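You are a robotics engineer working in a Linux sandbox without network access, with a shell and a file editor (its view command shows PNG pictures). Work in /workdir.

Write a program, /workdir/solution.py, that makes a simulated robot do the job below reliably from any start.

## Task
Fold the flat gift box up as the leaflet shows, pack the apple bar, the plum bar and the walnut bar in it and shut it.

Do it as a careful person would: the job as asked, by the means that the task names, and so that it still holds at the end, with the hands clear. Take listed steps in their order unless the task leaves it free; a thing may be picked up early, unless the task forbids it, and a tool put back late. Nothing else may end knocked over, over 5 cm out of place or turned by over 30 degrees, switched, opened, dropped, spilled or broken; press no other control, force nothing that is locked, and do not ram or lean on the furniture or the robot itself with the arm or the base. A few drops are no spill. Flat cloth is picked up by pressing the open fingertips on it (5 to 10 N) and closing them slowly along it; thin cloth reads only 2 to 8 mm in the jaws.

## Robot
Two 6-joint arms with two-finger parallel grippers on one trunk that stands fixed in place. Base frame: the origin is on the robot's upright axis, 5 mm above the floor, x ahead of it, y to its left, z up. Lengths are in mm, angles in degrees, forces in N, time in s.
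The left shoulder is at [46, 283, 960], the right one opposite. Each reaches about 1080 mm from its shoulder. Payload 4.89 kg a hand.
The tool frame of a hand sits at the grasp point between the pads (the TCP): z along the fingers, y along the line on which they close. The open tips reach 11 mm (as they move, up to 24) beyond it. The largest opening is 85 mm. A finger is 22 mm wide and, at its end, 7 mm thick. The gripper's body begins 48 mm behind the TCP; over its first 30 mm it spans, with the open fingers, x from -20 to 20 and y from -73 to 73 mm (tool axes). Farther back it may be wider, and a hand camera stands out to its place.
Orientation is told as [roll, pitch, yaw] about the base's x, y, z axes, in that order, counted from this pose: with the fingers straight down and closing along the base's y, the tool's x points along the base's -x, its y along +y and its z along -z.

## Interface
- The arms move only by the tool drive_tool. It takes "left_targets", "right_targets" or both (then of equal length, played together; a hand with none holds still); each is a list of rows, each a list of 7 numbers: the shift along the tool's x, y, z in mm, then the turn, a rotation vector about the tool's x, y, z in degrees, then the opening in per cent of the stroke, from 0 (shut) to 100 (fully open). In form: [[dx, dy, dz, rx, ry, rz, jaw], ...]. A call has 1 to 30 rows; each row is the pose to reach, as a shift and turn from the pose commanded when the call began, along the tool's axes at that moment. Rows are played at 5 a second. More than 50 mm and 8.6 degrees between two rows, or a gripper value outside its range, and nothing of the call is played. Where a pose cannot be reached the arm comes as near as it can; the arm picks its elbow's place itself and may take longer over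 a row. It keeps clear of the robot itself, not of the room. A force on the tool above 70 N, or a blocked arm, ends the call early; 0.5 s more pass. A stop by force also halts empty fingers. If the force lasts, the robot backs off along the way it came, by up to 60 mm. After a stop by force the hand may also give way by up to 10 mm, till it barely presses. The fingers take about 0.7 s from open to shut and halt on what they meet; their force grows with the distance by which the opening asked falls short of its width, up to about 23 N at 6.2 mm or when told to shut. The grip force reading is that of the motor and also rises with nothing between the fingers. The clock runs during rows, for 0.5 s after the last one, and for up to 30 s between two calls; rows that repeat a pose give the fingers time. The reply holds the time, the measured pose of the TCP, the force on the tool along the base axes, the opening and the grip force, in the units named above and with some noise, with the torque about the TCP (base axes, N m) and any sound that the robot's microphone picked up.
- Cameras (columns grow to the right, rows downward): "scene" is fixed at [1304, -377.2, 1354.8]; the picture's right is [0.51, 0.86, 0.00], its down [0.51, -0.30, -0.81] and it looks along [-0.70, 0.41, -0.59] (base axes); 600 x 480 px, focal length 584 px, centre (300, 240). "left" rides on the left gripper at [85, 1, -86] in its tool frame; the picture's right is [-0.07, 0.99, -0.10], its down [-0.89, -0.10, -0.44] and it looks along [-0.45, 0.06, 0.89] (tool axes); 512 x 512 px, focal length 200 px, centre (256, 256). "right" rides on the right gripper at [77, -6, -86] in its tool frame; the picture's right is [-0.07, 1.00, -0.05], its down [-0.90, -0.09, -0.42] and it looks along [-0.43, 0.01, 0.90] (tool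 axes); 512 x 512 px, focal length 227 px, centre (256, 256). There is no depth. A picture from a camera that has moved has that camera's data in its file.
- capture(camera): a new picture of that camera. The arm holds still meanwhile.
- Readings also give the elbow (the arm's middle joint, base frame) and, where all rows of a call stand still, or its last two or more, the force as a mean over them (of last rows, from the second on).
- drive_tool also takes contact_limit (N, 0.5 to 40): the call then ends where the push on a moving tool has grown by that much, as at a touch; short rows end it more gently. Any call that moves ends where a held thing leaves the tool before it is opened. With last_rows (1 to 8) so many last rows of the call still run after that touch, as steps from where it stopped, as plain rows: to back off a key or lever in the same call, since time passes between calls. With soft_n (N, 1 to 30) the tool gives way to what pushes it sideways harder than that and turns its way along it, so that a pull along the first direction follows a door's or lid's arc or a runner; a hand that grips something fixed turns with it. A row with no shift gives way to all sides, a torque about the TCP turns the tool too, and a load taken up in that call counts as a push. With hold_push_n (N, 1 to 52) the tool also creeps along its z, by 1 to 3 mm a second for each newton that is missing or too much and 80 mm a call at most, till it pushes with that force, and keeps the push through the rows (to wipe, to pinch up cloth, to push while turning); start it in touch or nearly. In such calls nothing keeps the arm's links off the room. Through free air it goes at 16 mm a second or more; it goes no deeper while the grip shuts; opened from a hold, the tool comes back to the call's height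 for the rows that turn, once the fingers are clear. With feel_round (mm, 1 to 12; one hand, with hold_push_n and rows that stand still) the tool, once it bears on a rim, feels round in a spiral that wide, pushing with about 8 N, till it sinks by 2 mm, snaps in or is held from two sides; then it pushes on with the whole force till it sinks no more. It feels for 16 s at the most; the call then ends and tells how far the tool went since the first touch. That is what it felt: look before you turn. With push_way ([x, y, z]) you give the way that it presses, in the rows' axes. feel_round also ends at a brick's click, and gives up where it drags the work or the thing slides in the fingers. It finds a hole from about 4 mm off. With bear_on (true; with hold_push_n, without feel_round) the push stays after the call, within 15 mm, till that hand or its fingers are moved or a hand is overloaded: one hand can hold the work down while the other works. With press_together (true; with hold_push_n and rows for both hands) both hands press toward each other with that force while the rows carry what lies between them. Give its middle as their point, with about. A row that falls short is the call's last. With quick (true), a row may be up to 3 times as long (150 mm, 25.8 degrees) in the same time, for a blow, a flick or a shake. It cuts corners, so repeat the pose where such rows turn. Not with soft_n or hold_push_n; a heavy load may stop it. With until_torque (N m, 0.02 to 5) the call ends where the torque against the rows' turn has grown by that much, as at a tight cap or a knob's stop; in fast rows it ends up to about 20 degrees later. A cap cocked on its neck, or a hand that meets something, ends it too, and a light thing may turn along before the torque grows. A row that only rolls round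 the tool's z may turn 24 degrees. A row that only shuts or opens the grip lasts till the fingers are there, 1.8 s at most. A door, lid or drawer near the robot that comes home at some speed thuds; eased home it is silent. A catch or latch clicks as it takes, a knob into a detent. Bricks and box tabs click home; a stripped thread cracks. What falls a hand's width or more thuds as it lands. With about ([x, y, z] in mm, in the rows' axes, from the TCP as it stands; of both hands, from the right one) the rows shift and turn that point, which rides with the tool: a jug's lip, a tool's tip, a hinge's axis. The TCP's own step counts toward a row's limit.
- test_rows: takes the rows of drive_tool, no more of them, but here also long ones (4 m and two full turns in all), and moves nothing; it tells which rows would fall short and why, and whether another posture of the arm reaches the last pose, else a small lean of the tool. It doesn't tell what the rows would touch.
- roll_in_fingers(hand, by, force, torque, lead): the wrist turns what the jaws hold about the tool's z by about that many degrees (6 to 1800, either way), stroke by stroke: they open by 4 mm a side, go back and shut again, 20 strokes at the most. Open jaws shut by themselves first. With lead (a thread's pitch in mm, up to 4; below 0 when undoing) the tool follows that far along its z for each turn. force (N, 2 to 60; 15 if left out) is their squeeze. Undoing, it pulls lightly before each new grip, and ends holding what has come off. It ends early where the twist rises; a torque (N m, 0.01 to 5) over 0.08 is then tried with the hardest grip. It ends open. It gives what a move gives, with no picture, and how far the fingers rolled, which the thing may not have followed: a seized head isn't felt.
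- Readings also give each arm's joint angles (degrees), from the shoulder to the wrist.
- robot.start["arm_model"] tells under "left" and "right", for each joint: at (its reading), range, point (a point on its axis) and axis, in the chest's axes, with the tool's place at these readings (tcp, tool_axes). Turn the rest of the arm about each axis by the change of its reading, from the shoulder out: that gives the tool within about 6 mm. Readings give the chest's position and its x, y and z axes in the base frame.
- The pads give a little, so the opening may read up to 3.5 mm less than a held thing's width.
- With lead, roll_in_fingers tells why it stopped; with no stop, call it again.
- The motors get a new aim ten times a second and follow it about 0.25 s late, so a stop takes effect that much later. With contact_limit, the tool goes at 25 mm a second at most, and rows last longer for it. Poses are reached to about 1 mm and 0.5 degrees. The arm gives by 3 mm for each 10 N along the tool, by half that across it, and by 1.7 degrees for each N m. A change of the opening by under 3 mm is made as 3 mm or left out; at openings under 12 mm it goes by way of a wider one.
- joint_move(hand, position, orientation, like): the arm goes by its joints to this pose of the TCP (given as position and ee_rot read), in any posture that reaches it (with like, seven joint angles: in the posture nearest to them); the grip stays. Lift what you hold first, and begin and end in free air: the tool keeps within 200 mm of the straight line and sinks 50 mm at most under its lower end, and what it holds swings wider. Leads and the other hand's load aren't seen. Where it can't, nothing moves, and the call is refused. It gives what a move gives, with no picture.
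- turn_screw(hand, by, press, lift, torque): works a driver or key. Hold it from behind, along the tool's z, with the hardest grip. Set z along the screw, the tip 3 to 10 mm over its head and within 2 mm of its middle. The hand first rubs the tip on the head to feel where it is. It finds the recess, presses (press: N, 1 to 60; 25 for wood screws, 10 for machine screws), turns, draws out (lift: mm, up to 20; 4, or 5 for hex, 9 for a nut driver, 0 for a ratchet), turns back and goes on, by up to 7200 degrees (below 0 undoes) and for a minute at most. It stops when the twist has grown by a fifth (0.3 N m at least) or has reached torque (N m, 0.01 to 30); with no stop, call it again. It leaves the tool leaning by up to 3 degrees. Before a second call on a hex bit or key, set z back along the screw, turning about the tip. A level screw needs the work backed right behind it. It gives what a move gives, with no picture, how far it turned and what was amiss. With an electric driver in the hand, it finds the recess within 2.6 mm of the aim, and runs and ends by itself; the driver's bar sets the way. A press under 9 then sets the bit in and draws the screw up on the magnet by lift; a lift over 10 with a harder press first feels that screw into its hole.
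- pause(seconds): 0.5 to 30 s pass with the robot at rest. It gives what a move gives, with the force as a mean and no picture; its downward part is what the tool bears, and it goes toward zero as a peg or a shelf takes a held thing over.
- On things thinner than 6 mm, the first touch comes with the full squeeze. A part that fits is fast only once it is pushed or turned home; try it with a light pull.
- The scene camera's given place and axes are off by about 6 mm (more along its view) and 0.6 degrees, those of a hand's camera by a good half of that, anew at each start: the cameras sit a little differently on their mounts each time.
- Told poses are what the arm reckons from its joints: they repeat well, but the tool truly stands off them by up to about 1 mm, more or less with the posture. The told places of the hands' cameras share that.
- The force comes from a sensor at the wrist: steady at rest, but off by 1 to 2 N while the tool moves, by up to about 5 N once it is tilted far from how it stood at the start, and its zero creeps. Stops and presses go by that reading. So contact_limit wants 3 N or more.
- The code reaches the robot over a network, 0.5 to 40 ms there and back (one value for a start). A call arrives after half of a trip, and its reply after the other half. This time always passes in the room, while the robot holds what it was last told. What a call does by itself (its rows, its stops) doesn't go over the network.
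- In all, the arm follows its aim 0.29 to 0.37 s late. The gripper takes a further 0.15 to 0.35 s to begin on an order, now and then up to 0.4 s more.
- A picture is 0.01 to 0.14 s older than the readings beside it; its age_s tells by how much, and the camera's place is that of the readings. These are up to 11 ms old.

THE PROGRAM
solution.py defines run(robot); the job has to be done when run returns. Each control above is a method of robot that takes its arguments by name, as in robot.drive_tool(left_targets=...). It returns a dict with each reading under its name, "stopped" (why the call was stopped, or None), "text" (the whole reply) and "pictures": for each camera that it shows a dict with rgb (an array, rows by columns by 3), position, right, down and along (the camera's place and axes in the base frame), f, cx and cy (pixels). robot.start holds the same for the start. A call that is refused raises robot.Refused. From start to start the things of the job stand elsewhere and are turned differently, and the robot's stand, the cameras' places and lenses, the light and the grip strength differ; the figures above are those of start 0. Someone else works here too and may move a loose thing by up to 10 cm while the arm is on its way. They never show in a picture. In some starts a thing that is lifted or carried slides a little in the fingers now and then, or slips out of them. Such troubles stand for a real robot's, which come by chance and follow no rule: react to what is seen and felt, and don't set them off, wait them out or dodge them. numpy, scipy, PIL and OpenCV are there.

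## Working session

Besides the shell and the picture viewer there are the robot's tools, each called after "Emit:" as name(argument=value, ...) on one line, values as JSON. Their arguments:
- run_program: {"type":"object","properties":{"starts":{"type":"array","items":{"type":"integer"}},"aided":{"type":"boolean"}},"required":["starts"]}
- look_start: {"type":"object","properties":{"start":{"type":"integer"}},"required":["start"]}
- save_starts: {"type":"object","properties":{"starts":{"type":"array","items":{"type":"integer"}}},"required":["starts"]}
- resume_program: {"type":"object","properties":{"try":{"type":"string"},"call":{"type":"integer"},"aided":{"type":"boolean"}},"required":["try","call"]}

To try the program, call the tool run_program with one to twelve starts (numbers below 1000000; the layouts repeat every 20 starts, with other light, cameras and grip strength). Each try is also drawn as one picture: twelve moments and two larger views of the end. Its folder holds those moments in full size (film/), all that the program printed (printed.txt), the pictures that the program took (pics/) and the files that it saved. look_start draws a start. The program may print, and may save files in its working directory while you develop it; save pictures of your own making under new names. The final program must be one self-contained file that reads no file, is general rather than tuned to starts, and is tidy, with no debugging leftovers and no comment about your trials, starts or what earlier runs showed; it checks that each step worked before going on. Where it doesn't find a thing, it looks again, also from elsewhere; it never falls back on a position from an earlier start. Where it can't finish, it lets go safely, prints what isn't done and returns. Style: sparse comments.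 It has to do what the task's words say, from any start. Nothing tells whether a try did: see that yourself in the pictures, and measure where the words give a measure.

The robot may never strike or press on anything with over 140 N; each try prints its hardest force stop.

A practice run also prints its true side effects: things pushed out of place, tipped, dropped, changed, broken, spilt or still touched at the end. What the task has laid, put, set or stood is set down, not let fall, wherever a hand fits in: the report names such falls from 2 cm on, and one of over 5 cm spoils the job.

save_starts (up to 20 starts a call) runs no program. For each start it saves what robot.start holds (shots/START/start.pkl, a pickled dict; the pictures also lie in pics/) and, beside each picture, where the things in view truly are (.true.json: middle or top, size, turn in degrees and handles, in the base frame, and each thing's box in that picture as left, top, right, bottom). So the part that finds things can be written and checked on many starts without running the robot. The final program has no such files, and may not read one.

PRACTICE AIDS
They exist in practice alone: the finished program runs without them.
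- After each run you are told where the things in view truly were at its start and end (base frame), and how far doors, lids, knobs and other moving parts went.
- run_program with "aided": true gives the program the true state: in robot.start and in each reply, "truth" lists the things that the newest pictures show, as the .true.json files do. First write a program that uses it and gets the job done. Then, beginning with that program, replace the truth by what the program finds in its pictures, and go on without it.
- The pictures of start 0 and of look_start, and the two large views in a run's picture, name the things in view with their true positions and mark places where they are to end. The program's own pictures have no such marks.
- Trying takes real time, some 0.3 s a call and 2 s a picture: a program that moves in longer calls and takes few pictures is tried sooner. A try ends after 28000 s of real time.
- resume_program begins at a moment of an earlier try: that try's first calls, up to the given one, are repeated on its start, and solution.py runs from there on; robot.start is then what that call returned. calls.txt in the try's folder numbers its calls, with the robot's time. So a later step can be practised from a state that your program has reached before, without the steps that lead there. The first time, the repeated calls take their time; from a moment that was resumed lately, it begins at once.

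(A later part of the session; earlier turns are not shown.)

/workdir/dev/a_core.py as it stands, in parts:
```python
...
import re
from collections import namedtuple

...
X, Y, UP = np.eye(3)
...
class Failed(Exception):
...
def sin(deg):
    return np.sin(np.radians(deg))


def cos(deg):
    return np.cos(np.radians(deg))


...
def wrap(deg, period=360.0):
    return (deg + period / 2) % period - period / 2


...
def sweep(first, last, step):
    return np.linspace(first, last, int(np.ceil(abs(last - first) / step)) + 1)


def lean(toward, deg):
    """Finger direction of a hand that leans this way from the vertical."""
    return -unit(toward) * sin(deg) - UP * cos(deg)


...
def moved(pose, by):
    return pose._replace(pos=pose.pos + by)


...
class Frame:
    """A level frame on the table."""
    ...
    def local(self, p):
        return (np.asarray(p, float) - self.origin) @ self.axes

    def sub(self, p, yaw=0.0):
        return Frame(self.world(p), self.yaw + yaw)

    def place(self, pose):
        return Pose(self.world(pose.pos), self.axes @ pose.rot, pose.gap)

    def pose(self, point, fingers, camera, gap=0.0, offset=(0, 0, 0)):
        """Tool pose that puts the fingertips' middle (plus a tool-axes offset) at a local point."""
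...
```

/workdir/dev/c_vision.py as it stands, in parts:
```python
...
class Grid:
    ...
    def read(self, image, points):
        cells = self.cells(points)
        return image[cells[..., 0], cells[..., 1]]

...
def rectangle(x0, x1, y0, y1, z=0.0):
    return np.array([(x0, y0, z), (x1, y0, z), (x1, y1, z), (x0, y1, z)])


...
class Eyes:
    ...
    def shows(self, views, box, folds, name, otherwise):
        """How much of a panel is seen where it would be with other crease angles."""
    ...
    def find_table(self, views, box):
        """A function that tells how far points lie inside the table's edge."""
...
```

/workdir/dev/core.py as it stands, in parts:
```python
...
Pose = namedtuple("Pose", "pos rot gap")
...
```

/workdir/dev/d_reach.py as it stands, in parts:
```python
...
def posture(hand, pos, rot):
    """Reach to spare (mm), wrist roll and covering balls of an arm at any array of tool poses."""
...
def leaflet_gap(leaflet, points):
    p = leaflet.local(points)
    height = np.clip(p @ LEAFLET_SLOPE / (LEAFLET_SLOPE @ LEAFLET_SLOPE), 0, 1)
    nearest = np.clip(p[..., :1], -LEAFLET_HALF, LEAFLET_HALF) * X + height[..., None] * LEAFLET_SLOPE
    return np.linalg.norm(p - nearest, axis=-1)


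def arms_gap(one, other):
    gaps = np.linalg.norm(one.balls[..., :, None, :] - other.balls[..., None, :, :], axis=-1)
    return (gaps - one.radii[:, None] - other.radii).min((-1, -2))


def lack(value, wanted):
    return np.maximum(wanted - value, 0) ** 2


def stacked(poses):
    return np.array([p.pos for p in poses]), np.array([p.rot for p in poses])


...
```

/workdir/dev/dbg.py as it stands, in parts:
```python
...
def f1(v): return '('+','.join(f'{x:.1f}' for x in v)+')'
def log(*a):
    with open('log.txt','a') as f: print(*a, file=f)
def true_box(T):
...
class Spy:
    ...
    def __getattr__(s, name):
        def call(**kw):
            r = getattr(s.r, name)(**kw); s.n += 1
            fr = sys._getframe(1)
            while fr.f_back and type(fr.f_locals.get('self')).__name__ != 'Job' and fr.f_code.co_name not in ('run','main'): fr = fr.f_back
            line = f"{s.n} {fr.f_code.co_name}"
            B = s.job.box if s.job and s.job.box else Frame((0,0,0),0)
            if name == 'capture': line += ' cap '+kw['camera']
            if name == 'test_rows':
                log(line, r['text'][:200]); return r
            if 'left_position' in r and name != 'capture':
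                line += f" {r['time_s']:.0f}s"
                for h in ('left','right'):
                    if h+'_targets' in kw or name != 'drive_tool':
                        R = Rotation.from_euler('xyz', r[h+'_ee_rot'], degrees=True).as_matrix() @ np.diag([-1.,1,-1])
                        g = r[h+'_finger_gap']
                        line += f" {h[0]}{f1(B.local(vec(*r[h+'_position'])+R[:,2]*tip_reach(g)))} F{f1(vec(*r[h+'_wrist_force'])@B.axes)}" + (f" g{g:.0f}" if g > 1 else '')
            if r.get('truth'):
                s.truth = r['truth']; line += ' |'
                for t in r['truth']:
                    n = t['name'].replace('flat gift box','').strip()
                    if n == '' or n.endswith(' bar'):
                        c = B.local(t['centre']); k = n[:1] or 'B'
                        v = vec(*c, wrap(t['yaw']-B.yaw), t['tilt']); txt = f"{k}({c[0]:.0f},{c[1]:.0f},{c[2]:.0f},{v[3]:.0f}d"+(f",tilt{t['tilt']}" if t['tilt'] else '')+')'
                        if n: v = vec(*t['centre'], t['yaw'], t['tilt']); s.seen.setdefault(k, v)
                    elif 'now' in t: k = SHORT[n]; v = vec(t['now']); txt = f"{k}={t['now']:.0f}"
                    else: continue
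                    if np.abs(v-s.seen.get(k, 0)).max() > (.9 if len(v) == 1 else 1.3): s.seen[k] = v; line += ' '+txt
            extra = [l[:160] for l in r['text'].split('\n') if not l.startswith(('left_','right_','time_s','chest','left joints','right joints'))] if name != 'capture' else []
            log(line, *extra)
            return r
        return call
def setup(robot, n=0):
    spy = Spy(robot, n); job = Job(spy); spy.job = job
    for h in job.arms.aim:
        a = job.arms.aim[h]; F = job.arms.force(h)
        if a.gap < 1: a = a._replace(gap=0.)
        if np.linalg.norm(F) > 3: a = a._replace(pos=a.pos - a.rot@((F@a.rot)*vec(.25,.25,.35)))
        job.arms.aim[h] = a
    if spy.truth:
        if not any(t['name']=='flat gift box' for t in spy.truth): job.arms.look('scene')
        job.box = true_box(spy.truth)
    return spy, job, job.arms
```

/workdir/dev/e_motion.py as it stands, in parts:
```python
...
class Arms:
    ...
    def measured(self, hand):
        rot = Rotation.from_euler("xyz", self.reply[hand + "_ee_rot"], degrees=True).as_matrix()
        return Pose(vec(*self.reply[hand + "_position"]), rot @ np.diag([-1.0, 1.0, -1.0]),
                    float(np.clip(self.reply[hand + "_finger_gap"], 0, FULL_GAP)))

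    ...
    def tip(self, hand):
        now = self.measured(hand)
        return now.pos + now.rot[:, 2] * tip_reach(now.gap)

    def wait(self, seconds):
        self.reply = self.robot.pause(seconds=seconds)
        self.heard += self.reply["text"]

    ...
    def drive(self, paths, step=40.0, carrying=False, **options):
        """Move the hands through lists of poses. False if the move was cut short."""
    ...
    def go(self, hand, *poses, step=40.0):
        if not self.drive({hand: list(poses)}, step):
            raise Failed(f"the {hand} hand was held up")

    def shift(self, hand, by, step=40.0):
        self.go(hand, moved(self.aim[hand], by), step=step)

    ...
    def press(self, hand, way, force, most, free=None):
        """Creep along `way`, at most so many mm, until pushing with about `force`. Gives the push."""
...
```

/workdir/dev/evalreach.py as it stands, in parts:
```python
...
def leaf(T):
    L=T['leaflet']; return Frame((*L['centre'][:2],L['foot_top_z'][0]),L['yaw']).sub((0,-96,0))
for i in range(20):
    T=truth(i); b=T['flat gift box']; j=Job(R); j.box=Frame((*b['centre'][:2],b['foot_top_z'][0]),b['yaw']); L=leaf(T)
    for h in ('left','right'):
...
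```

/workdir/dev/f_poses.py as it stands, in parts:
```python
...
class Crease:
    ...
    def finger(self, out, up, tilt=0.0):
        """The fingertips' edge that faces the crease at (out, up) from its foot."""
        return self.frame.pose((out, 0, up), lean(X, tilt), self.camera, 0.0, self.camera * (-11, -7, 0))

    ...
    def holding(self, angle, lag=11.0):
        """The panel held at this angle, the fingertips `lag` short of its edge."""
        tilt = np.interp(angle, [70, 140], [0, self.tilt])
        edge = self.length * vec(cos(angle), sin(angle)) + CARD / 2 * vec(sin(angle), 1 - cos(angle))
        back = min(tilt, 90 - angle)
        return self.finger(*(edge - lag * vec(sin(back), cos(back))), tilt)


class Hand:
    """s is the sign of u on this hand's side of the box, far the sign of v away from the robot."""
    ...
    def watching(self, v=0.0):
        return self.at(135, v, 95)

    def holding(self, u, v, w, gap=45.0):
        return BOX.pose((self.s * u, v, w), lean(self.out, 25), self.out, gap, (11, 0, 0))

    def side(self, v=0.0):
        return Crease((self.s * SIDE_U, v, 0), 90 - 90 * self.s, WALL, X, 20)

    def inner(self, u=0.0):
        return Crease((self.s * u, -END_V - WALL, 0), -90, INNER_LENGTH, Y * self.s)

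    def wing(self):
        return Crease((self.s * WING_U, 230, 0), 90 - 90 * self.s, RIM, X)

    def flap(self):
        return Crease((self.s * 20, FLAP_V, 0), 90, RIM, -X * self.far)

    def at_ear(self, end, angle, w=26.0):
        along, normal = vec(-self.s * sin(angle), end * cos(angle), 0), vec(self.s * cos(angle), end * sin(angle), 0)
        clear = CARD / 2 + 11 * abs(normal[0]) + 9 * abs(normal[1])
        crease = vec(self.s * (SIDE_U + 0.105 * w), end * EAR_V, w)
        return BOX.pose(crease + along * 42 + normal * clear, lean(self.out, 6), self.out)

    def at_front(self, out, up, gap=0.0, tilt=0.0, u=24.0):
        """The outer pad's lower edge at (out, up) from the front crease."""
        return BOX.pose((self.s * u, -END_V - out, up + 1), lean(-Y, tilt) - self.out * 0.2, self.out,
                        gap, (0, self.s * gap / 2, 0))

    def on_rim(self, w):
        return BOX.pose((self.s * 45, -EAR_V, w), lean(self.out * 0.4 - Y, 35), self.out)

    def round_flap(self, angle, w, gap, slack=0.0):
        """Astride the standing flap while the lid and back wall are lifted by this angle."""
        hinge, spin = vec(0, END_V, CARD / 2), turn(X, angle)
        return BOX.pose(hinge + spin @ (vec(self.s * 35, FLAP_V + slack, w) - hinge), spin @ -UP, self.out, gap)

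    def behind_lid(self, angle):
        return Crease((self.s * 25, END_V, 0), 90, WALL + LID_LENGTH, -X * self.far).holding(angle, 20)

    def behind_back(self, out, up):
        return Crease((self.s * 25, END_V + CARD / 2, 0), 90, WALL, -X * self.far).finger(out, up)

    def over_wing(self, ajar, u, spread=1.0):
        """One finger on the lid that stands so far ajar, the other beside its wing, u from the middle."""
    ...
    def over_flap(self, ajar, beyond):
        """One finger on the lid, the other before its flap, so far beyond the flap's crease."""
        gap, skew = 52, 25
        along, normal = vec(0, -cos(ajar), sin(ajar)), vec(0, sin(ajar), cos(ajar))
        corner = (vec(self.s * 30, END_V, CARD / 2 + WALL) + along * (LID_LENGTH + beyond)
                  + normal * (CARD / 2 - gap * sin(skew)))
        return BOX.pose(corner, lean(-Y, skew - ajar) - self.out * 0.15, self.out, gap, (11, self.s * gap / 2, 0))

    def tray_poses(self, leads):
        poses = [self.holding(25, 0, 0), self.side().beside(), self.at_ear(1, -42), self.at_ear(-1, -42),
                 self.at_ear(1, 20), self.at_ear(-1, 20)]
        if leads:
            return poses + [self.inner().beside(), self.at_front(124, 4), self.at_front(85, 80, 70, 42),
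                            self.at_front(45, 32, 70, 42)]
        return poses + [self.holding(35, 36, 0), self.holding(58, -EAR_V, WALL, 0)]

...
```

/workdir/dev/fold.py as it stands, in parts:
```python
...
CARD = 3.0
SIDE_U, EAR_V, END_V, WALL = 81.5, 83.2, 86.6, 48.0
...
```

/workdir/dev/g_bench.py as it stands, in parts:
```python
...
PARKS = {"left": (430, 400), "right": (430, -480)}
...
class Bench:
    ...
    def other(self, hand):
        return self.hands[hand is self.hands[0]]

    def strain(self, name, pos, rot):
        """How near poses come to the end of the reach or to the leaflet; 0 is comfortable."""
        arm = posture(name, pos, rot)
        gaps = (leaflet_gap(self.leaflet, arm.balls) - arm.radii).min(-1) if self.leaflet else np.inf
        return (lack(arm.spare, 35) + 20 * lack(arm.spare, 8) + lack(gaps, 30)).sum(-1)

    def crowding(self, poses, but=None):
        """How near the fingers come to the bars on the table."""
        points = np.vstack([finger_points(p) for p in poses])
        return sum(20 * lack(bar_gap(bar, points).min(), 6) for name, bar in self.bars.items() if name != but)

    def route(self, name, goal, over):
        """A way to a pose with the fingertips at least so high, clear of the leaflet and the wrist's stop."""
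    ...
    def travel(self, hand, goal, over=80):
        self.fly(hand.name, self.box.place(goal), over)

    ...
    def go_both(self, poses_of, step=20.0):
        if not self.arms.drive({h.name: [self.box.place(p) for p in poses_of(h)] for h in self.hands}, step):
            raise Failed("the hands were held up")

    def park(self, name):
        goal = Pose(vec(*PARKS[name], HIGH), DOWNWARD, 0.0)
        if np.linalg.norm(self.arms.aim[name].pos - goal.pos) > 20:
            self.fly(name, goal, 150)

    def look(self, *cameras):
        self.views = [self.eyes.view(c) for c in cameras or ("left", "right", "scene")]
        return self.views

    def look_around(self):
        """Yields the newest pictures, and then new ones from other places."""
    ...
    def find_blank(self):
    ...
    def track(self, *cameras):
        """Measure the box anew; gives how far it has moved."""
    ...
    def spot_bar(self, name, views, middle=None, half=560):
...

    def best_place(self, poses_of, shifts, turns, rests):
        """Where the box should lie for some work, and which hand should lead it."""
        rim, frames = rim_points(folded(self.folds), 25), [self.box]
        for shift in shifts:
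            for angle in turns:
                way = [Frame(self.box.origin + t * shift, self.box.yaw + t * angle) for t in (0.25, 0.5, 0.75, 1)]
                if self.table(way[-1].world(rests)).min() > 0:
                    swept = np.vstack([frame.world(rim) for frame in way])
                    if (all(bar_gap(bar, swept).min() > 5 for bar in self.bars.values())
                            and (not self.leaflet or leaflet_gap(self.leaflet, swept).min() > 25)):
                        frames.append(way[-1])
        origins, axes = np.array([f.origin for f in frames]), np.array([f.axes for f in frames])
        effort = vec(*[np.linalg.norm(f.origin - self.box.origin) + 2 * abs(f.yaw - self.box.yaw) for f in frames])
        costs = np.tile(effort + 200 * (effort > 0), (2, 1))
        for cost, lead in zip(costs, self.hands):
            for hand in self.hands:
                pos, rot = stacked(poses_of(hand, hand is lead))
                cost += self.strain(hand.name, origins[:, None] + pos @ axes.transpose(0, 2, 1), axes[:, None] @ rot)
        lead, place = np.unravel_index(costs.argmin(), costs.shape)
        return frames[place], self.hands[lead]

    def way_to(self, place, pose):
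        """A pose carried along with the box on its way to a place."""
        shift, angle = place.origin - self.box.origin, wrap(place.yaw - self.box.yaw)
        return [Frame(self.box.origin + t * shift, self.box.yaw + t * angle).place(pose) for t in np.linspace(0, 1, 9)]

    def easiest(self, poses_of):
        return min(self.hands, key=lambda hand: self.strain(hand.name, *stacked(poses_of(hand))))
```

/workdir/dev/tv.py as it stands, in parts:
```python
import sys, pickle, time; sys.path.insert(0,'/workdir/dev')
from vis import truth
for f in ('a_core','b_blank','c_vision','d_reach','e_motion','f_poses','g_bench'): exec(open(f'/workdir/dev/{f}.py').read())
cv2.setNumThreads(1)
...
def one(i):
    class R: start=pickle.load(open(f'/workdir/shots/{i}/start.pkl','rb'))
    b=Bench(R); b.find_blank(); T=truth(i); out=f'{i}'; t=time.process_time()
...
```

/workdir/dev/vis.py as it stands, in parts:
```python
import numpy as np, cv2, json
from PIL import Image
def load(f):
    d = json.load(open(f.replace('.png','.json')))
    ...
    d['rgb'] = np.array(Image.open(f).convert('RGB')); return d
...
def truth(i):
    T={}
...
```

```bash
cd /workdir/dev; cat > h_job.py <<'E'
# ---------------------------------------------------------------- the job

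HOLD_FORCE = 36.0
FINGER_ROOM = 19.0
Grasp = namedtuple("Grasp", "hand point camera tilt put_camera")


def square(half, step):
    return np.mgrid[-half:half + 1:step, -half:half + 1:step, 0:1].reshape(3, -1).T


class Job(Bench):
    def __init__(self, robot):
        super().__init__(robot)
        self.lead = self.aid = self.carrier = None
        self.packed, self.bar_width = {}, BAR_WIDTH

    def steps(self):
        return [("finding the box", self.survey),
                ("folding the sides and ears", self.fold_sides),
                ("locking the front wall", self.fold_front),
                *[(f"packing the {name} bar", lambda name=name: self.pack(name)) for name in BAR_HUES],
                ("folding the lid's wings and flap", self.fold_lid),
                ("raising the back wall", self.raise_back),
                ("shutting the lid", self.shut)]

    def hold(self, hand, u, v, gap=45.0, force=HOLD_FORCE):
        """Pin the card to the table with two fingertips."""
        self.travel(self.other(hand), self.other(hand).watching(v))
        for _ in range(4):
            self.travel(hand, hand.holding(u, v, 75, gap), 70)
            if self.track("left", "right") > 10:
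                continue
            self.go(hand, *[hand.holding(u, v, w, gap) for w in (40, 20, CARD + 3)])
            if self.arms.press(hand.name, -UP, force, 22) > force / 2 and self.track("left", "right") < 12:
                return
            self.let_go(hand)
        raise Failed("the card would not stay under the holding hand")

    def let_go(self, hand):
        aim = self.arms.aim[hand.name]
        self.arms.go(hand.name, *[moved(aim, UP * up)._replace(gap=aim.gap + 8) for up in (8, 20, 80)])

    def pry(self, hand, crease, angle):
        """Lift a flat panel by friction on its edge."""
        arms, name = self.arms, hand.name
        for grip in (18, 21, 24, 21):
            inward = -self.box.axes @ crease.frame.axes[:, 0]
            self.travel(hand, crease.beside(40), 70)
            self.go(hand, crease.beside(12), crease.beside(2))
            free = arms.force(name)
            arms.shift(name, -UP * 3, step=2)
            bearing = arms.press(name, -UP, 2, 2.4, free)
            arms.shift(name, UP * 0.3 * max(0, bearing - 2) + inward * (4 + 0.4 * grip), step=3)
            arms.press(name, inward, grip, 7, free)
            slack = (self.box.local(arms.aim[name].pos) - crease.finger(crease.length, 0).pos) @ crease.frame.axes
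            angles = sweep(4, angle, 4)
            radii = crease.length + slack[0] - 0.05 * np.maximum(0, angles - 30)
            arc = [crease.finger(r * cos(a), r * sin(a) + slack[2]) for r, a in zip(radii, angles)]
            self.go(hand, *arc, *arc[-1:] * 5, step=10)
            if np.linalg.norm(free - arms.force(name)) > 2.5:
                return
            self.go(hand, crease.finger(crease.length + 14, crease.length + 10))
            self.track("left", "right")
        raise Failed("a panel would not lift off the table")

    def fold_up(self, hand, panel, crease, peak, dwell):
        """Bend a panel well past the angle at which it is to rest."""
        for _ in range(2):
            self.pry(hand, crease, 50)
            self.go(hand, *[crease.holding(a, np.interp(a, [55, 90], [4, 11])) for a in sweep(62, peak, 8)], step=9)
            self.arms.wait(dwell)
            self.go(hand, *[crease.holding(a) for a in sweep(peak, peak / 2, 18)], crease.beside(75))
            standing = {**self.folds, panel: 0.57 * peak}
            if self.eyes.shows(self.look(hand.name), self.box, standing, panel, {panel: 0}) < 0.6:
                self.folds = standing
                return
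        raise Failed("a panel would not stand")

    def fold_side(self, hand):
        v = min((0, -15, 15, -30, 30, -45, 45), key=lambda v: self.crowding([self.box.place(hand.side(v).beside())]))
        self.fold_up(hand, ("side", hand.s), hand.side(v), 160, 6)

    def fold_ears(self, hand):
        for end, peak in ((1, 163), (-1, 156)):
            self.travel(hand, hand.at_ear(end, -42), 72)
            self.go(hand, *[hand.at_ear(end, a) for a in sweep(-25, peak, 14)], step=15)
            self.arms.wait(3)
            self.go(hand, *[hand.at_ear(end, a) for a in sweep(peak, peak / 2, 25)], hand.at_ear(end, peak / 2, 75))
            self.folds["ear", hand.s, end] = 90
        self.go(hand, *[hand.side().finger(30, up, 12) for up in (75, 34)])
        self.go(hand, *[hand.side().finger(out, 34, 12) for out in (10, 0, 0, 0, 20)], hand.side().beside(75), step=20)

    def fold_sides(self):
        place, self.lead = self.best_place(Hand.tray_poses, square(120, 20), [0], rectangle(-85, 85, -100, 130))
        self.aid = self.other(self.lead)
        if place is not self.box:
            self.hold(self.aid, 25, 0, force=10)
            self.arms.shift(self.aid.name, place.origin - self.box.origin, step=8)
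            self.box = Frame(place.origin, self.box.yaw)
            self.let_go(self.aid)
        self.hold(self.aid, 25, 0)
        self.fold_side(self.lead)
        self.let_go(self.aid)
        self.hold(self.lead, 25, 0)
        self.fold_side(self.aid)
        self.fold_ears(self.aid)
        self.let_go(self.lead)
        self.hold(self.aid, 35, 36, gap=20)
        self.fold_ears(self.lead)

    def bend_front(self):
        """Raise the front wall, and bend the inner wall over its top."""
        hand = self.lead
        u = min((0, 15, -15, 30, -30), key=lambda u: self.crowding(
            map(self.box.place, [hand.inner(u).beside(), hand.at_front(124, 4, u=24 + u)])))
        self.pry(hand, hand.inner(u), 64)
        self.go(hand, hand.inner(u).finger(INNER_LENGTH + 14, 50))
        path = [(124, 30), (124, 4)] + [(91 * cos(a) + 13, 91 * sin(a) - 15) for a in sweep(12, 66, 8)]
        self.go(hand, *[hand.at_front(*p, u=24 + u) for p in path], step=14)
        self.go(hand, *[hand.at_front(84 * cos(a) + 13, 84 * sin(a) - 6) for a in sweep(72, 106, 8)], step=7)
        self.go(hand, *[hand.at_front(*p) for p in ((-19, 70), (-26, 64), (-29, 56), (-28, 49), (-26, 44))], step=3)
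        self.arms.wait(3)
        self.go(hand, *[hand.at_front(*p) for p in ((-28, 56), (-20, 72), (0, 84), (25, 92), (60, 100))])

    def fold_front(self):
        """One hand clamps the doubled wall; the other presses its tabs into the base."""
        arms, hand, aid = self.arms, self.lead, self.aid
        self.bend_front()
        self.track("left", "right")
        self.go(hand, *[hand.at_front(out, up, 70, 42) for out, up in ((85, 80), (65, 55), (45, 32))])
        self.go(hand, *[hand.at_front(41 * cos(a) + 1, 41 * sin(a) + 1, 70, 42) for a in sweep(48, 90, 10)])
        self.go(hand, *[hand.at_front(1, *p) for p in ((42, 42, 42), (34, 40, 36), (27, 32, 27))], step=3)
        arms.heard = ""
        self.go(hand, *[hand.at_front(1, *p) for p in ((24, 21, 17), (21, 14, 8), (19, 8, 0))], step=2)
        self.let_go(aid)
        self.go(aid, *[aid.holding(58, -EAR_V, w, 0) for w in (85, 70, 60)], step=15)
        free = arms.force(aid.name)
        for force, clamp in ((8, 8), (20, 8), (32, 8), (45, 8), (60, 8), (60, 0)):
            if arms.heard.count("click") < 2:
                if clamp != arms.aim[hand.name].gap:
                    arms.grip(hand.name, clamp)
                arms.press(aid.name, -UP, force, 10, free)
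        arms.grip(hand.name, 30)
        arms.press(aid.name, -UP, 45, 6, free)
        arms.wait(2)
        arms.shift(aid.name, UP * 50)
        arms.shift(hand.name, UP * 60)
        if "click" not in arms.heard:
            raise Failed("the tabs did not click home")
        self.folds.update(dict.fromkeys([("side", 1), ("side", -1), "front", "top", "inner"], 90))
        for h in (aid, hand):
            self.travel(h, h.watching())
        self.track()

    def grasp_pose(self, frame, grasp, camera, up, gap):
        way = grasp.camera @ camera
        point = X * grasp.point * way + UP * (5 + up + 11 * abs(sin(grasp.tilt)))
        return frame.pose(point, lean(camera, grasp.tilt), camera, gap)

    def plan_grasp(self, name, slot):
        def cost(grasp):
            taking = [self.grasp_pose(self.bars[name].frame, grasp, grasp.camera, up, 50) for up in (0, 70)]
            putting = [self.grasp_pose(slot, grasp, grasp.put_camera, 0, 40)]
            pos, rot = stacked(taking + putting)
            rolls = posture(grasp.hand.name, pos, rot).roll
            return (self.strain(grasp.hand.name, pos, rot) + self.crowding(taking[:1], but=name)
                    + grasp.tilt ** 2 + grasp.point ** 2 + np.ptp(rolls) / 4)

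        options = product(self.hands, (0, -12, 12), (X, -X), (0, -12, 12, -24, 24), (X, -X))
        return min((Grasp(*option) for option in options), key=cost)

    def hover(self, name, slot):
        """Bring an open hand over a bar and measure it from there."""
        for _ in range(5):
            if name not in self.bars:
                self.look()
                if not any(self.spot_bar(name, views) for views in self.look_around()):
                    break
            grasp, thought = self.plan_grasp(name, slot), self.bars.pop(name).frame
            self.park(self.other(grasp.hand).name)
            self.fly(grasp.hand.name, self.grasp_pose(thought, grasp, grasp.camera, 85, 75))
            bar = self.spot_bar(name, self.look(grasp.hand.name), thought.origin, 210)
            if bar and np.linalg.norm(bar.frame.origin - thought.origin) < 12 and abs(wrap(bar.frame.yaw - thought.yaw, 180)) < 12:
                return grasp, Frame(bar.frame.origin, thought.yaw + wrap(bar.frame.yaw - thought.yaw, 180))
        raise Failed(f"the {name} bar is not to be seen")

    def take(self, grasp, frame, width):
        arms, name = self.arms, grasp.hand.name
        arms.go(name, *[self.grasp_pose(frame, grasp, grasp.camera, up, width + 14) for up in (80, 70, 50, 22)])
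        if arms.drive({name: [self.grasp_pose(frame, grasp, grasp.camera, 0, width + 14)]}, step=5, contact_limit=6):
            arms.grip(name, 0)
            if arms.measured(name).gap > 10:
                return True
        arms.grip(name, width + 14)
        arms.shift(name, UP * 80)
        return False

    def carry(self, grasp, slot):
        arms, name = self.arms, grasp.hand.name
        width = arms.measured(name).gap
        above, low, down = (self.grasp_pose(slot, grasp, grasp.put_camera, CARD + up, 0) for up in (65, 9, -0.5))
        self.carrier = name
        if arms.drive({name: self.route(name, above, 72) + [low]}, step=30, carrying=True):
            arms.drive({name: [down]}, step=3, carrying=True, contact_limit=4)
        self.release()
        return width + 1

    def release(self):
        """Set down what is still in the hand."""
        arms, name = self.arms, self.carrier
        height = arms.tip(name)[2] - self.box.origin[2] - CARD
        if arms.measured(name).gap > 10:
            if height > 12:
                arms.drive({name: [moved(arms.aim[name], -UP * height)]}, step=4, carrying=True, contact_limit=4)
            arms.grip(name, arms.measured(name).gap + 7)
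        self.carrier = None
        arms.shift(name, UP * 85)

    def slot(self, index):
        """Where the middle of a bar is to end, and where it is set down with room for the fingers."""
        width = self.bar_width
        final = (index - 1) * width + FINGER_ROOM * ((index == 2) - 0.5)
        return final, (-24, final + FINGER_ROOM, final)[index]

    def pack(self, name):
        index = len(self.packed)
        for _ in range(5):
            grasp, frame = self.hover(name, self.box.sub((0, self.slot(index)[1], 0)))
            hand = grasp.hand
            if self.take(grasp, frame, min(self.bars.pop(name).width, 38)):
                self.bar_width = max(self.carry(grasp, self.box.sub((0, self.slot(index)[1], 0))), 31)
                final, dropped = self.slot(index)
                self.arms.grip(hand.name, 75)
                bar = self.spot_bar(name, self.look(hand.name), self.box.origin + UP * CARD, 300)
                if bar and np.linalg.norm(self.box.local(bar.frame.origin)[:2] - (0, dropped)) < 16:
                    self.packed[name] = self.bars.pop(name)
                    if dropped > final:
                        self.nudge(hand, grasp.put_camera, dropped + self.bar_width / 2, final + self.bar_width / 2)
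                    return
        raise Failed(f"the {name} bar did not get into the box")

    def nudge(self, hand, camera, start, end):
        """Slide a bar toward the front wall, by its rear edge."""
        path = (start + 7, 80), (start + 7, 50), (start + 7, 8), (end, 8), (end + 5, 8), (end + 5, 90)
        self.go(hand, *[BOX.pose((0, v + 13, w), -UP, camera) for v, w in path], step=12)
        self.track(hand.name, "scene")

    def drag(self, place):
        """Slide the tray to a place by its front wall."""
        hand = self.easiest(lambda h: self.way_to(place, h.at(24, -EAR_V, 26, 0, 11)))
        self.park(self.other(hand).name)
        self.travel(hand, hand.at(24, -EAR_V, 80, 34, 11))
        self.track(hand.name, "scene")
        self.go(hand, *[hand.at(24, -EAR_V, w, 34, 11) for w in (70, 45, 26)])
        self.arms.grip(hand.name, 0)
        self.arms.go(hand.name, *self.way_to(place, hand.at(24, -EAR_V, 25, 0, 11)), step=12)
        self.box = place
        self.arms.grip(hand.name, 30)
        self.arms.shift(hand.name, UP * 60)

    def fold_lid(self):
        place, self.lead = self.best_place(Hand.lid_poses, square(250, 25), range(-45, 46, 15), rectangle(-85, 85, -100, 240))
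        lead, aid = self.lead, self.other(self.lead)
        self.aid = aid
        if place is not self.box:
            self.drag(place)
        self.hold(lead, 25, 200)
        self.fold_up(aid, ("wing", aid.s), aid.wing(), 118, 1)
        self.let_go(lead)
        self.hold(aid, 25, 200)
        self.fold_up(lead, ("wing", lead.s), lead.wing(), 118, 1)
        self.fold_up(lead, "flap", lead.flap(), 140, 3)
        self.let_go(aid)

    def raise_back(self):
        """Break the back wall's crease by lifting the lid's flap, then push the lid upright from behind."""
        arms, hand, aid = self.arms, self.lead, self.aid
        self.travel(aid, aid.on_rim(80))
        self.travel(hand, hand.round_flap(0, 75, 50, 5))
        self.track("left", "right")
        self.go(aid, aid.on_rim(58))
        arms.press(aid.name, -UP, 18, 14)
        self.go(hand, hand.round_flap(0, 55, 50, 5), hand.round_flap(0, 18, 50, 5), *[hand.round_flap(0, 18, 0)] * 4)
        self.go(hand, *[hand.round_flap(a, 18, 0) for a in sweep(0, 55, 5)])
        arms.wait(3)
        self.go(hand, *[hand.round_flap(a, 18, 0) for a in sweep(55, 24, 8)])
        arms.grip(hand.name, 30)
        self.go(hand, hand.round_flap(24, 80, 30))
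        self.travel(hand, moved(hand.behind_lid(9), Y * 12), 170)
        self.go(hand, *[hand.behind_lid(a) for a in sweep(9, 90, 5)])
        self.go(hand, *[hand.over_wing(80 - 22 * t, 30 + 75 * t, t) for t in np.linspace(0, 1, 5)])
        self.folds.update(back=89, lid=32)

    def tuck_wings(self):
        arms, aid = self.arms, self.aid
        arms.shift(aid.name, UP * 20)
        beside = aid.over_wing(68, 105)
        self.go(aid, moved(aid.on_rim(95), aid.out * 100))
        self.travel(aid, moved(beside, aid.out * 75))
        self.track("left", "right")
        self.go(aid, beside, aid.over_wing(58, 105))
        self.go_both(lambda hand: [hand.over_wing(58, u) for u in sweep(105, 72, 5)])
        self.go_both(lambda hand: [hand.over_wing(a, 72) for a in sweep(58, 38, 3)])
        self.go_both(lambda hand: [hand.over_wing(a, 72) for a in sweep(38, 18, 3)])
        self.go_both(lambda hand: [hand.over_wing(18, u) for u in (80, 92)])
        self.folds.update({"lid": 72, ("wing", 1): 90, ("wing", -1): 90})

    def tuck_flap(self):
        hand, aid = self.lead, self.aid
        self.arms.shift(aid.name, UP * 45)
        self.travel(aid, moved(aid.over_flap(18, 25), UP * 45), 0)
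        self.track()
        self.go(aid, aid.over_flap(18, 25), step=15)
        self.travel(hand, hand.behind_back(25, 30), 115)
        self.go(hand, hand.behind_back(0, 30), step=8)
        self.go(aid, aid.over_flap(18, -6), step=5)
        self.go(aid, *[aid.over_flap(a, -6) for a in sweep(18, 11, 1.5)])
        self.go(aid, aid.over_flap(11, 22), step=8)
        self.go(aid, *[aid.over_flap(a, 22) for a in sweep(11, -0.5, 1.5)])
        self.arms.wait(4)
        self.go(hand, hand.behind_back(20, 30), hand.behind_back(20, 90))
        self.folds = dict.fromkeys(PANELS.keys() - {"base"}, 90)

    def shut(self):
        self.tuck_wings()
        self.tuck_flap()
        for hand in (self.aid, self.lead):
            self.travel(hand, hand.watching())
        self.arms.wait(3)
        self.track()
        if self.eyes.shows(self.views, self.box, self.folds, "lid", {"lid": 82}) > 0.5:
            raise Failed("the lid stands ajar")

    def stand_clear(self):
        arms = self.arms
        if self.carrier:
            self.release()
        for name in PARKS:
            arms.grip(name, max(arms.aim[name].gap, 20))
            arms.shift(name, UP * max(0, HIGH - 100 - arms.aim[name].pos[2]))
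        for name in PARKS:
            self.park(name)


def run(robot):
    job = Job(robot)
    steps = job.steps()
    try:
        while steps:
            steps[0][1]()
            steps.pop(0)
    except (Failed, robot.Refused) as trouble:
        print(f"Stopped: {trouble}. Not done: {', '.join(what for what, _ in steps)}.")
    try:
        job.stand_clear()
    except (Failed, robot.Refused) as trouble:
        print(f"The hands are not clear: {trouble}.")
E
sed -i 's/^from collections import namedtuple/from collections import namedtuple\nfrom itertools import product/' a_core.py
cat > mock.py <<'E'
import sys, pickle, time; sys.path.insert(0,'/workdir/dev')
from vis import truth
for f in ('a_core','b_blank','c_vision','d_reach','e_motion','f_poses','g_bench','h_job'): exec(compile(open(f'/workdir/dev/{f}.py').read(),f,'exec'))
cv2.setNumThreads(1)
def one(i):
    T=truth(i); b=T['flat gift box']; z=b['foot_top_z'][0]; L=T['leaflet']; Lf=Frame((*L['centre'][:2],z),L['yaw']).sub((0,-96,0))
    class R: start=pickle.load(open(f'/workdir/shots/{i}/start.pkl','rb')); Refused=KeyError
    j=Job(R); A=j.arms; W={}; tm=[0]; j.find_blank()
    bars={n:Bar(Frame((*T[n+' bar']['centre'][:2],z),T[n+' bar']['yaw']),*T[n+' bar']['size'][:2]) for n in BAR_HUES}
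    def play(chunk,options):
        fr=sys._getframe(1)
        while fr.f_code.co_filename not in('h_job','g_bench') or fr.f_code.co_name in('go','fly','travel','go_both'): fr=fr.f_back
        n=len(next(iter(chunk.values()))); tm[0]+=n*.2+.5
        P={h:posture(h,*stacked(chunk.get(h,[A.aim[h]]*n))) for h in A.aim}
        def note(k,v,lim):
            if v<lim: k=fr.f_code.co_name+':'+k; W[k]=min(W.get(k,1e9),round(float(v)))
        for h in chunk:
            note(h[0]+'R',P[h].spare.min(),8); note(h[0]+'roll',170-np.abs(P[h].roll).max(),0); note(h[0]+'L',(leaflet_gap(Lf,P[h].balls)-P[h].radii).min(),8); A.aim[h]=chunk[h][-1]
        note('A',arms_gap(P['left'],P['right']).min(),8)
        A.heard+='click click'; return True
    A.play=play; A.wait=lambda s:tm.__setitem__(0,tm[0]+s); A.force=lambda h:np.random.randn(3)*30
    A.press=lambda h,w,f,*a:(tm.__setitem__(0,tm[0]+2),f)[1]; A.measured=lambda h:A.aim[h]._replace(gap=34)
    j.find_blank=lambda:None; j.look=lambda *a:[]; j.track=lambda *a:0
    E=j.eyes; E.fit=lambda *a,**k:Frame((*b['centre'][:2],z),b['yaw']); E.agreement=lambda *a:1; E.shows=lambda *a:0
    def spot(n,*a):
        j.bars[n]=bars[n]._replace(frame=j.box.sub((0,j.slot(len(j.packed))[1],0))) if sys._getframe(1).f_code.co_name=='pack' else bars[n]
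        return j.bars[n]
    j.spot_bar=spot; G=[]; tk=j.take
    j.take=lambda g,*a:(G.append(f'{g.hand.name[0]}{g.tilt}/{g.point}'),tk(g,*a))[1]
    for _,s in j.steps(): s()
    j.stand_clear()
    return f'{i} {tm[0]:.0f}s '+' '.join(G)+' '+' '.join(f'{k}={v}' for k,v in W.items())
from multiprocessing import Pool
with Pool(2) as p: print('\n'.join(p.map(one,list(map(int,sys.argv[1:])) or range(20))))
E
OMP_NUM_THREADS=1 python3 mock.py
```

```text
0 430s r0/0 l0/0 r0/0 fold_up:A=6
1 430s r0/0 l0/0 r0/0 fold_up:A=6
2 430s r0/0 r0/0 r0/0 park:lL=-3 drag:lL=-8 fold_up:A=6
3 428s l0/0 r0/0 l0/0 fold_up:A=6
4 433s l0/0 r-24/-12 r0/0 fold_up:lR=6 fold_up:A=6
5 415s l0/0 r0/0 l0/0 fold_front:A=3 fold_up:A=6 raise_back:A=-16 tuck_flap:A=5
6 412s r12/0 r0/0 r0/0 fold_up:A=6
7 412s l0/0 l0/0 r0/0 fold_up:A=6 tuck_wings:lL=-30
8 407s r0/0 r0/0 r0/0 fold_ears:rR=-27 fold_front:rR=-8 hold:lL=2 fold_up:A=6
9 423s r0/0 r0/0 r12/12 fold_up:A=6
10 428s r-12/0 r0/0 r0/0 fold_up:A=6
11 424s r0/0 r0/0 r-12/0 survey:lL=3 park:lL=7 fold_up:A=6 raise_back:A=-44 tuck_flap:A=-3
12 426s r0/0 r0/0 r0/0 park:lL=5 fold_up:lR=-2 fold_up:A=6
13 418s r0/0 r0/0 r0/0 fold_up:A=6
14 419s r0/0 r0/0 l0/0 fold_up:lR=4 fold_up:A=6
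15 409s r0/0 r0/0 r0/0 survey:lL=0 fold_up:A=6
16 424s r0/0 r0/0 r12/0 fold_up:A=6
17 429s r0/0 l0/0 r0/0 fold_up:A=6
18 417s r0/0 r0/0 r0/0 survey:lL=-13 fold_up:A=6
19 419s r0/0 r0/0 l-12/0 fold_up:A=6
```

```bash
cd /workdir/dev; python3 - <<'E'
s=open('f_poses.py').read()
a=s.index('    def tray_poses(')
s=s[:a].rstrip()+'''


def tray_pairs(lead, aid):
    """The far-flung poses of the work on the tray, as the two hands take them together."""
    def alone(hand):
        return [hand.side().beside(), *[hand.at_ear(end, angle) for end in (1, -1) for angle in (-42, 20)]]

    front = [lead.inner().beside(), lead.at_front(124, 4), lead.at_front(85, 80, 70, 42), lead.at_front(45, 32, 70, 42)]
    return ([(pose, aid.holding(25, 0, 0)) for pose in alone(lead)] + [(lead.holding(25, 0, 0), pose) for pose in alone(aid)]
            + [(pose, aid.holding(35, 36, 0)) for pose in front] + [(lead.at_front(1, 19), aid.holding(58, -EAR_V, WALL))])


def lid_pairs(lead, aid):
    rear = [lead.round_flap(55, 18, 0), lead.behind_lid(8), lead.behind_lid(50), lead.behind_lid(90)]
    return ([(lead.holding(25, 200, 0), aid.wing().beside()), (lead.wing().beside(), aid.holding(25, 200, 0)),
             (lead.flap().beside(), aid.wing().holding(118)), (lead.over_wing(58, 105), aid.over_wing(68, 160)),
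             (lead.over_wing(18, 92), aid.over_wing(18, 92)), (lead.over_wing(18, 92), aid.over_flap(18, 25)),
             (lead.behind_back(0, 30), aid.over_flap(0, 25))] + [(pose, aid.on_rim(WALL)) for pose in rear])


'''
s=s.replace("(lead.flap().beside(), aid.wing().holding(118)), ","(lead.flap().beside(), aid.holding(25, 200, 0)), (lead.holding(25, 200, 0), aid.wing().holding(90)),\n             ")
open('f_poses.py','w').write(s)
s=open('g_bench.py').read()
s=s.replace('''            for hand in self.hands:
                pos, rot = stacked(poses_of(hand, hand is lead))
                cost += self.strain(hand.name, origins[:, None] + pos @ axes.transpose(0, 2, 1), axes[:, None] @ rot)
''','''            arms, hands = [], (lead, self.other(lead))
            for hand, (pos, rot) in zip(hands, map(stacked, zip(*pairs_of(*hands)))):
                pos, rot = origins[:, None] + pos @ axes.transpose(0, 2, 1), axes[:, None] @ rot
                cost += self.strain(hand.name, pos, rot)
                arms.append(posture(hand.name, pos, rot))
            cost += lack(arms_gap(*arms), 15).sum(-1)
''').replace("def best_place(self, poses_of,","def best_place(self, pairs_of,")
open('g_bench.py','w').write(s)
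s=open('d_reach.py').read()
a=s.index('def arms_gap'); b=s.index('def lack')
s=s[:a]+'''def arms_gap(one, other):
    return np.min([(np.linalg.norm(one.balls - other.balls[..., [i], :], axis=-1) - one.radii).min(-1) - radius
                   for i, radius in enumerate(other.radii)], 0)


'''+s[b:]
open('d_reach.py','w').write(s)
s=open('h_job.py').read()
s=s.replace('Hand.tray_poses','tray_pairs').replace('Hand.lid_poses','lid_pairs').replace("moved(beside, aid.out * 75)","moved(beside, aid.out * 55)")
open('h_job.py','w').write(s)

s=open('dbg.py').read()
a=s.index('def setup(')
s=s[:a]
s=s.replace("while fr.f_back and type(fr.f_locals.get('self')).__name__ != 'Job' and fr.f_code.co_name not in ('run','main'): fr = fr.f_back",
 "while fr.f_back and (type(fr.f_locals.get('self')).__name__ != 'Job' or fr.f_code.co_name in ('go','fly','travel','go_both','look','<listcomp>')) and fr.f_code.co_name not in ('run','main'): fr = fr.f_back")
s+='''
def spy_on(cls, name, fmt):
    f = getattr(cls, name)
    def g(self, *a, **k):
        r = f(self, *a, **k); log('  ', name, fmt(self, r, *a)); return r
    setattr(cls, name, g)
def box_err(j):
    T = j.arms.robot.truth
    if not T or not any(t['name']=='flat gift box' for t in T): return ''
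    t = true_box(T); return 'err'+f1([*j.box.local(t.origin), wrap(t.yaw-j.box.yaw)]).replace('.',"'")
def bar_err(j, r, name):
    if not r: return name+' None'
    t = [t for t in j.arms.robot.truth or [] if t['name']==name+' bar']
    return f"{name} {r.length:.0f}x{r.width:.0f} "+(f1([*r.frame.local(t[0]['centre'])[:2], wrap(t[0]['yaw']-r.frame.yaw,180)]) if t else '')
spy_on(Eyes, 'agreement', lambda s, r, *a: f'{r:.2f}')
spy_on(Eyes, 'shows', lambda s, r, *a: f'{r:.2f}')
spy_on(Bench, 'track', lambda s, r, *a: f'{r:.1f} '+box_err(s))
spy_on(Bench, 'survey', lambda s, r, *a: box_err(s)+str({k: v.round(1).tolist() for k, v in s.eyes.errors.items()}))
spy_on(Bench, 'spot_bar', lambda s, r, n, *a: bar_err(s, r, n))
spy_on(Bench, 'best_place', lambda s, r, *a: f"{f1(r[0].origin-s.box.origin)} {r[0].yaw-s.box.yaw:.0f} {r[1].name}")
def dump(j):
    F = lambda f: f and (f.origin.tolist(), f.yaw); L = lambda d: {k: v.tolist() for k, v in d.items()}
    return dict(box=F(j.box), leaflet=F(j.leaflet), folds=j.folds, bars={k: (F(b.frame), b.length, b.width) for k, b in j.bars.items()}, packed=list(j.packed), width=j.bar_width,
                errors=L(j.eyes.errors), card=L(j.eyes.card), table=L(j.eyes.table), lead=j.lead and j.lead.name, aim={h: (a.pos.tolist(), a.rot.tolist(), float(a.gap)) for h, a in j.arms.aim.items()})
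def restore(j, d):
    A = lambda d: {k: np.array(v) for k, v in d.items()}
    j.box, j.leaflet, j.folds, j.packed, j.bar_width = Frame(*d['box']), Frame(*d['leaflet']), d['folds'], dict.fromkeys(d['packed']), d['width']
    j.bars = {k: Bar(Frame(*b[0]), *b[1:]) for k, b in d['bars'].items()}
    j.eyes.errors, j.eyes.card, j.eyes.table = A(d['errors']), A(d['card']), A(d['table'])
    j.hands = [Hand(n, j.box) for n in PARKS]; j.lead = j.hands[d['lead'] == 'right']; j.aid = j.other(j.lead)
    j.arms.aim = {h: Pose(np.array(a[0]), np.array(a[1]), a[2]) for h, a in d['aim'].items()}
    j.table = j.eyes.find_table(j.look(), j.box)
RESUME, LAST = None, 99
def run(robot):
    spy = Spy(robot, RESUME[1] if RESUME else 0)
    if RESUME: robot.start.setdefault('pictures', {})
    job = spy.job = Job(spy)
    if RESUME: restore(job, RESUME[2])
    try:
        for k, (what, step) in enumerate(job.steps()):
            if (RESUME and k < RESUME[0]) or k > LAST: continue
            log('STEP', k, spy.n, what)
            with open('states.txt', 'a') as f: print(repr((k, spy.n, dump(job))), file=f)
            step()
        log('DONE')
    except (Failed, robot.Refused) as e: log('FAILED', e); print('FAILED', e)
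    job.stand_clear(); job.look('scene', 'right')
    log('END', ' '.join(f'{k}={v[0]:.0f}' for k, v in spy.seen.items() if len(v) == 1))
'''
open('z_dbg.py','w').write(s)
E
cat > mk.sh <<'E'
#!/bin/bash
# mk.sh            final program
# mk.sh dbg [RUN STEP] with logging, optionally resuming at a step of a run
cd /workdir/dev; cat [a-h]_*.py > ../solution.py
[ -n "$1" ] && cat z_dbg.py >> ../solution.py
[ -n "$2" ] && { l=$(grep "^($3, " ../runs/$2/states.txt); echo "RESUME = $l" >> ../solution.py; echo "$l" | cut -c1-12; }
python3 -m py_compile ../solution.py; rm -rf ../__pycache__
E
mkdir -p old; mv core.py fold.py fold_v1.py e1.py e2.py e3.py e4.py lib.py t1.py t2.py t3.py t4.py dbg.py evalreach.py tp.py old/
OMP_NUM_THREADS=1 python3 mock.py | sed 's/ fold_up:A=6//'; ./mk.sh dbg
```

```text
0 430s r0/0 l0/0 r0/0
1 430s r0/0 l0/0 r0/0
2 430s r0/0 r0/0 r0/0 park:lL=-3 drag:lL=-8
3 428s l0/0 r0/0 l0/0
4 435s l0/0 r-24/-12 r0/0
5 415s l0/0 r0/0 l0/0 fold_front:A=3 raise_back:A=-16 tuck_flap:A=5
6 412s r12/0 r0/0 r0/0
7 412s l0/0 l0/0 r0/0 tuck_wings:lL=-30
8 418s r0/0 r0/0 r0/0 fold_ears:rR=-27 fold_front:rR=-8 hold:lL=-6 tuck_wings:lL=-15 tuck_flap:lL=8
9 423s r0/0 r0/0 r12/12
10 428s r-12/0 r0/0 r0/0
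11 422s r0/0 r0/0 r-12/0 survey:lL=3 park:lL=7 raise_back:A=-7 tuck_flap:A=5
12 426s r0/0 r0/0 r0/0 park:lL=5
13 418s r0/0 r0/0 r0/0
14 419s r0/0 r0/0 l0/0
15 409s r0/0 r0/0 r0/0 survey:lL=0
16 424s r0/0 r0/0 r12/0
17 429s r0/0 l0/0 r0/0
18 417s r0/0 r0/0 r0/0 survey:lL=-13
19 419s r0/0 r0/0 l-12/0
```

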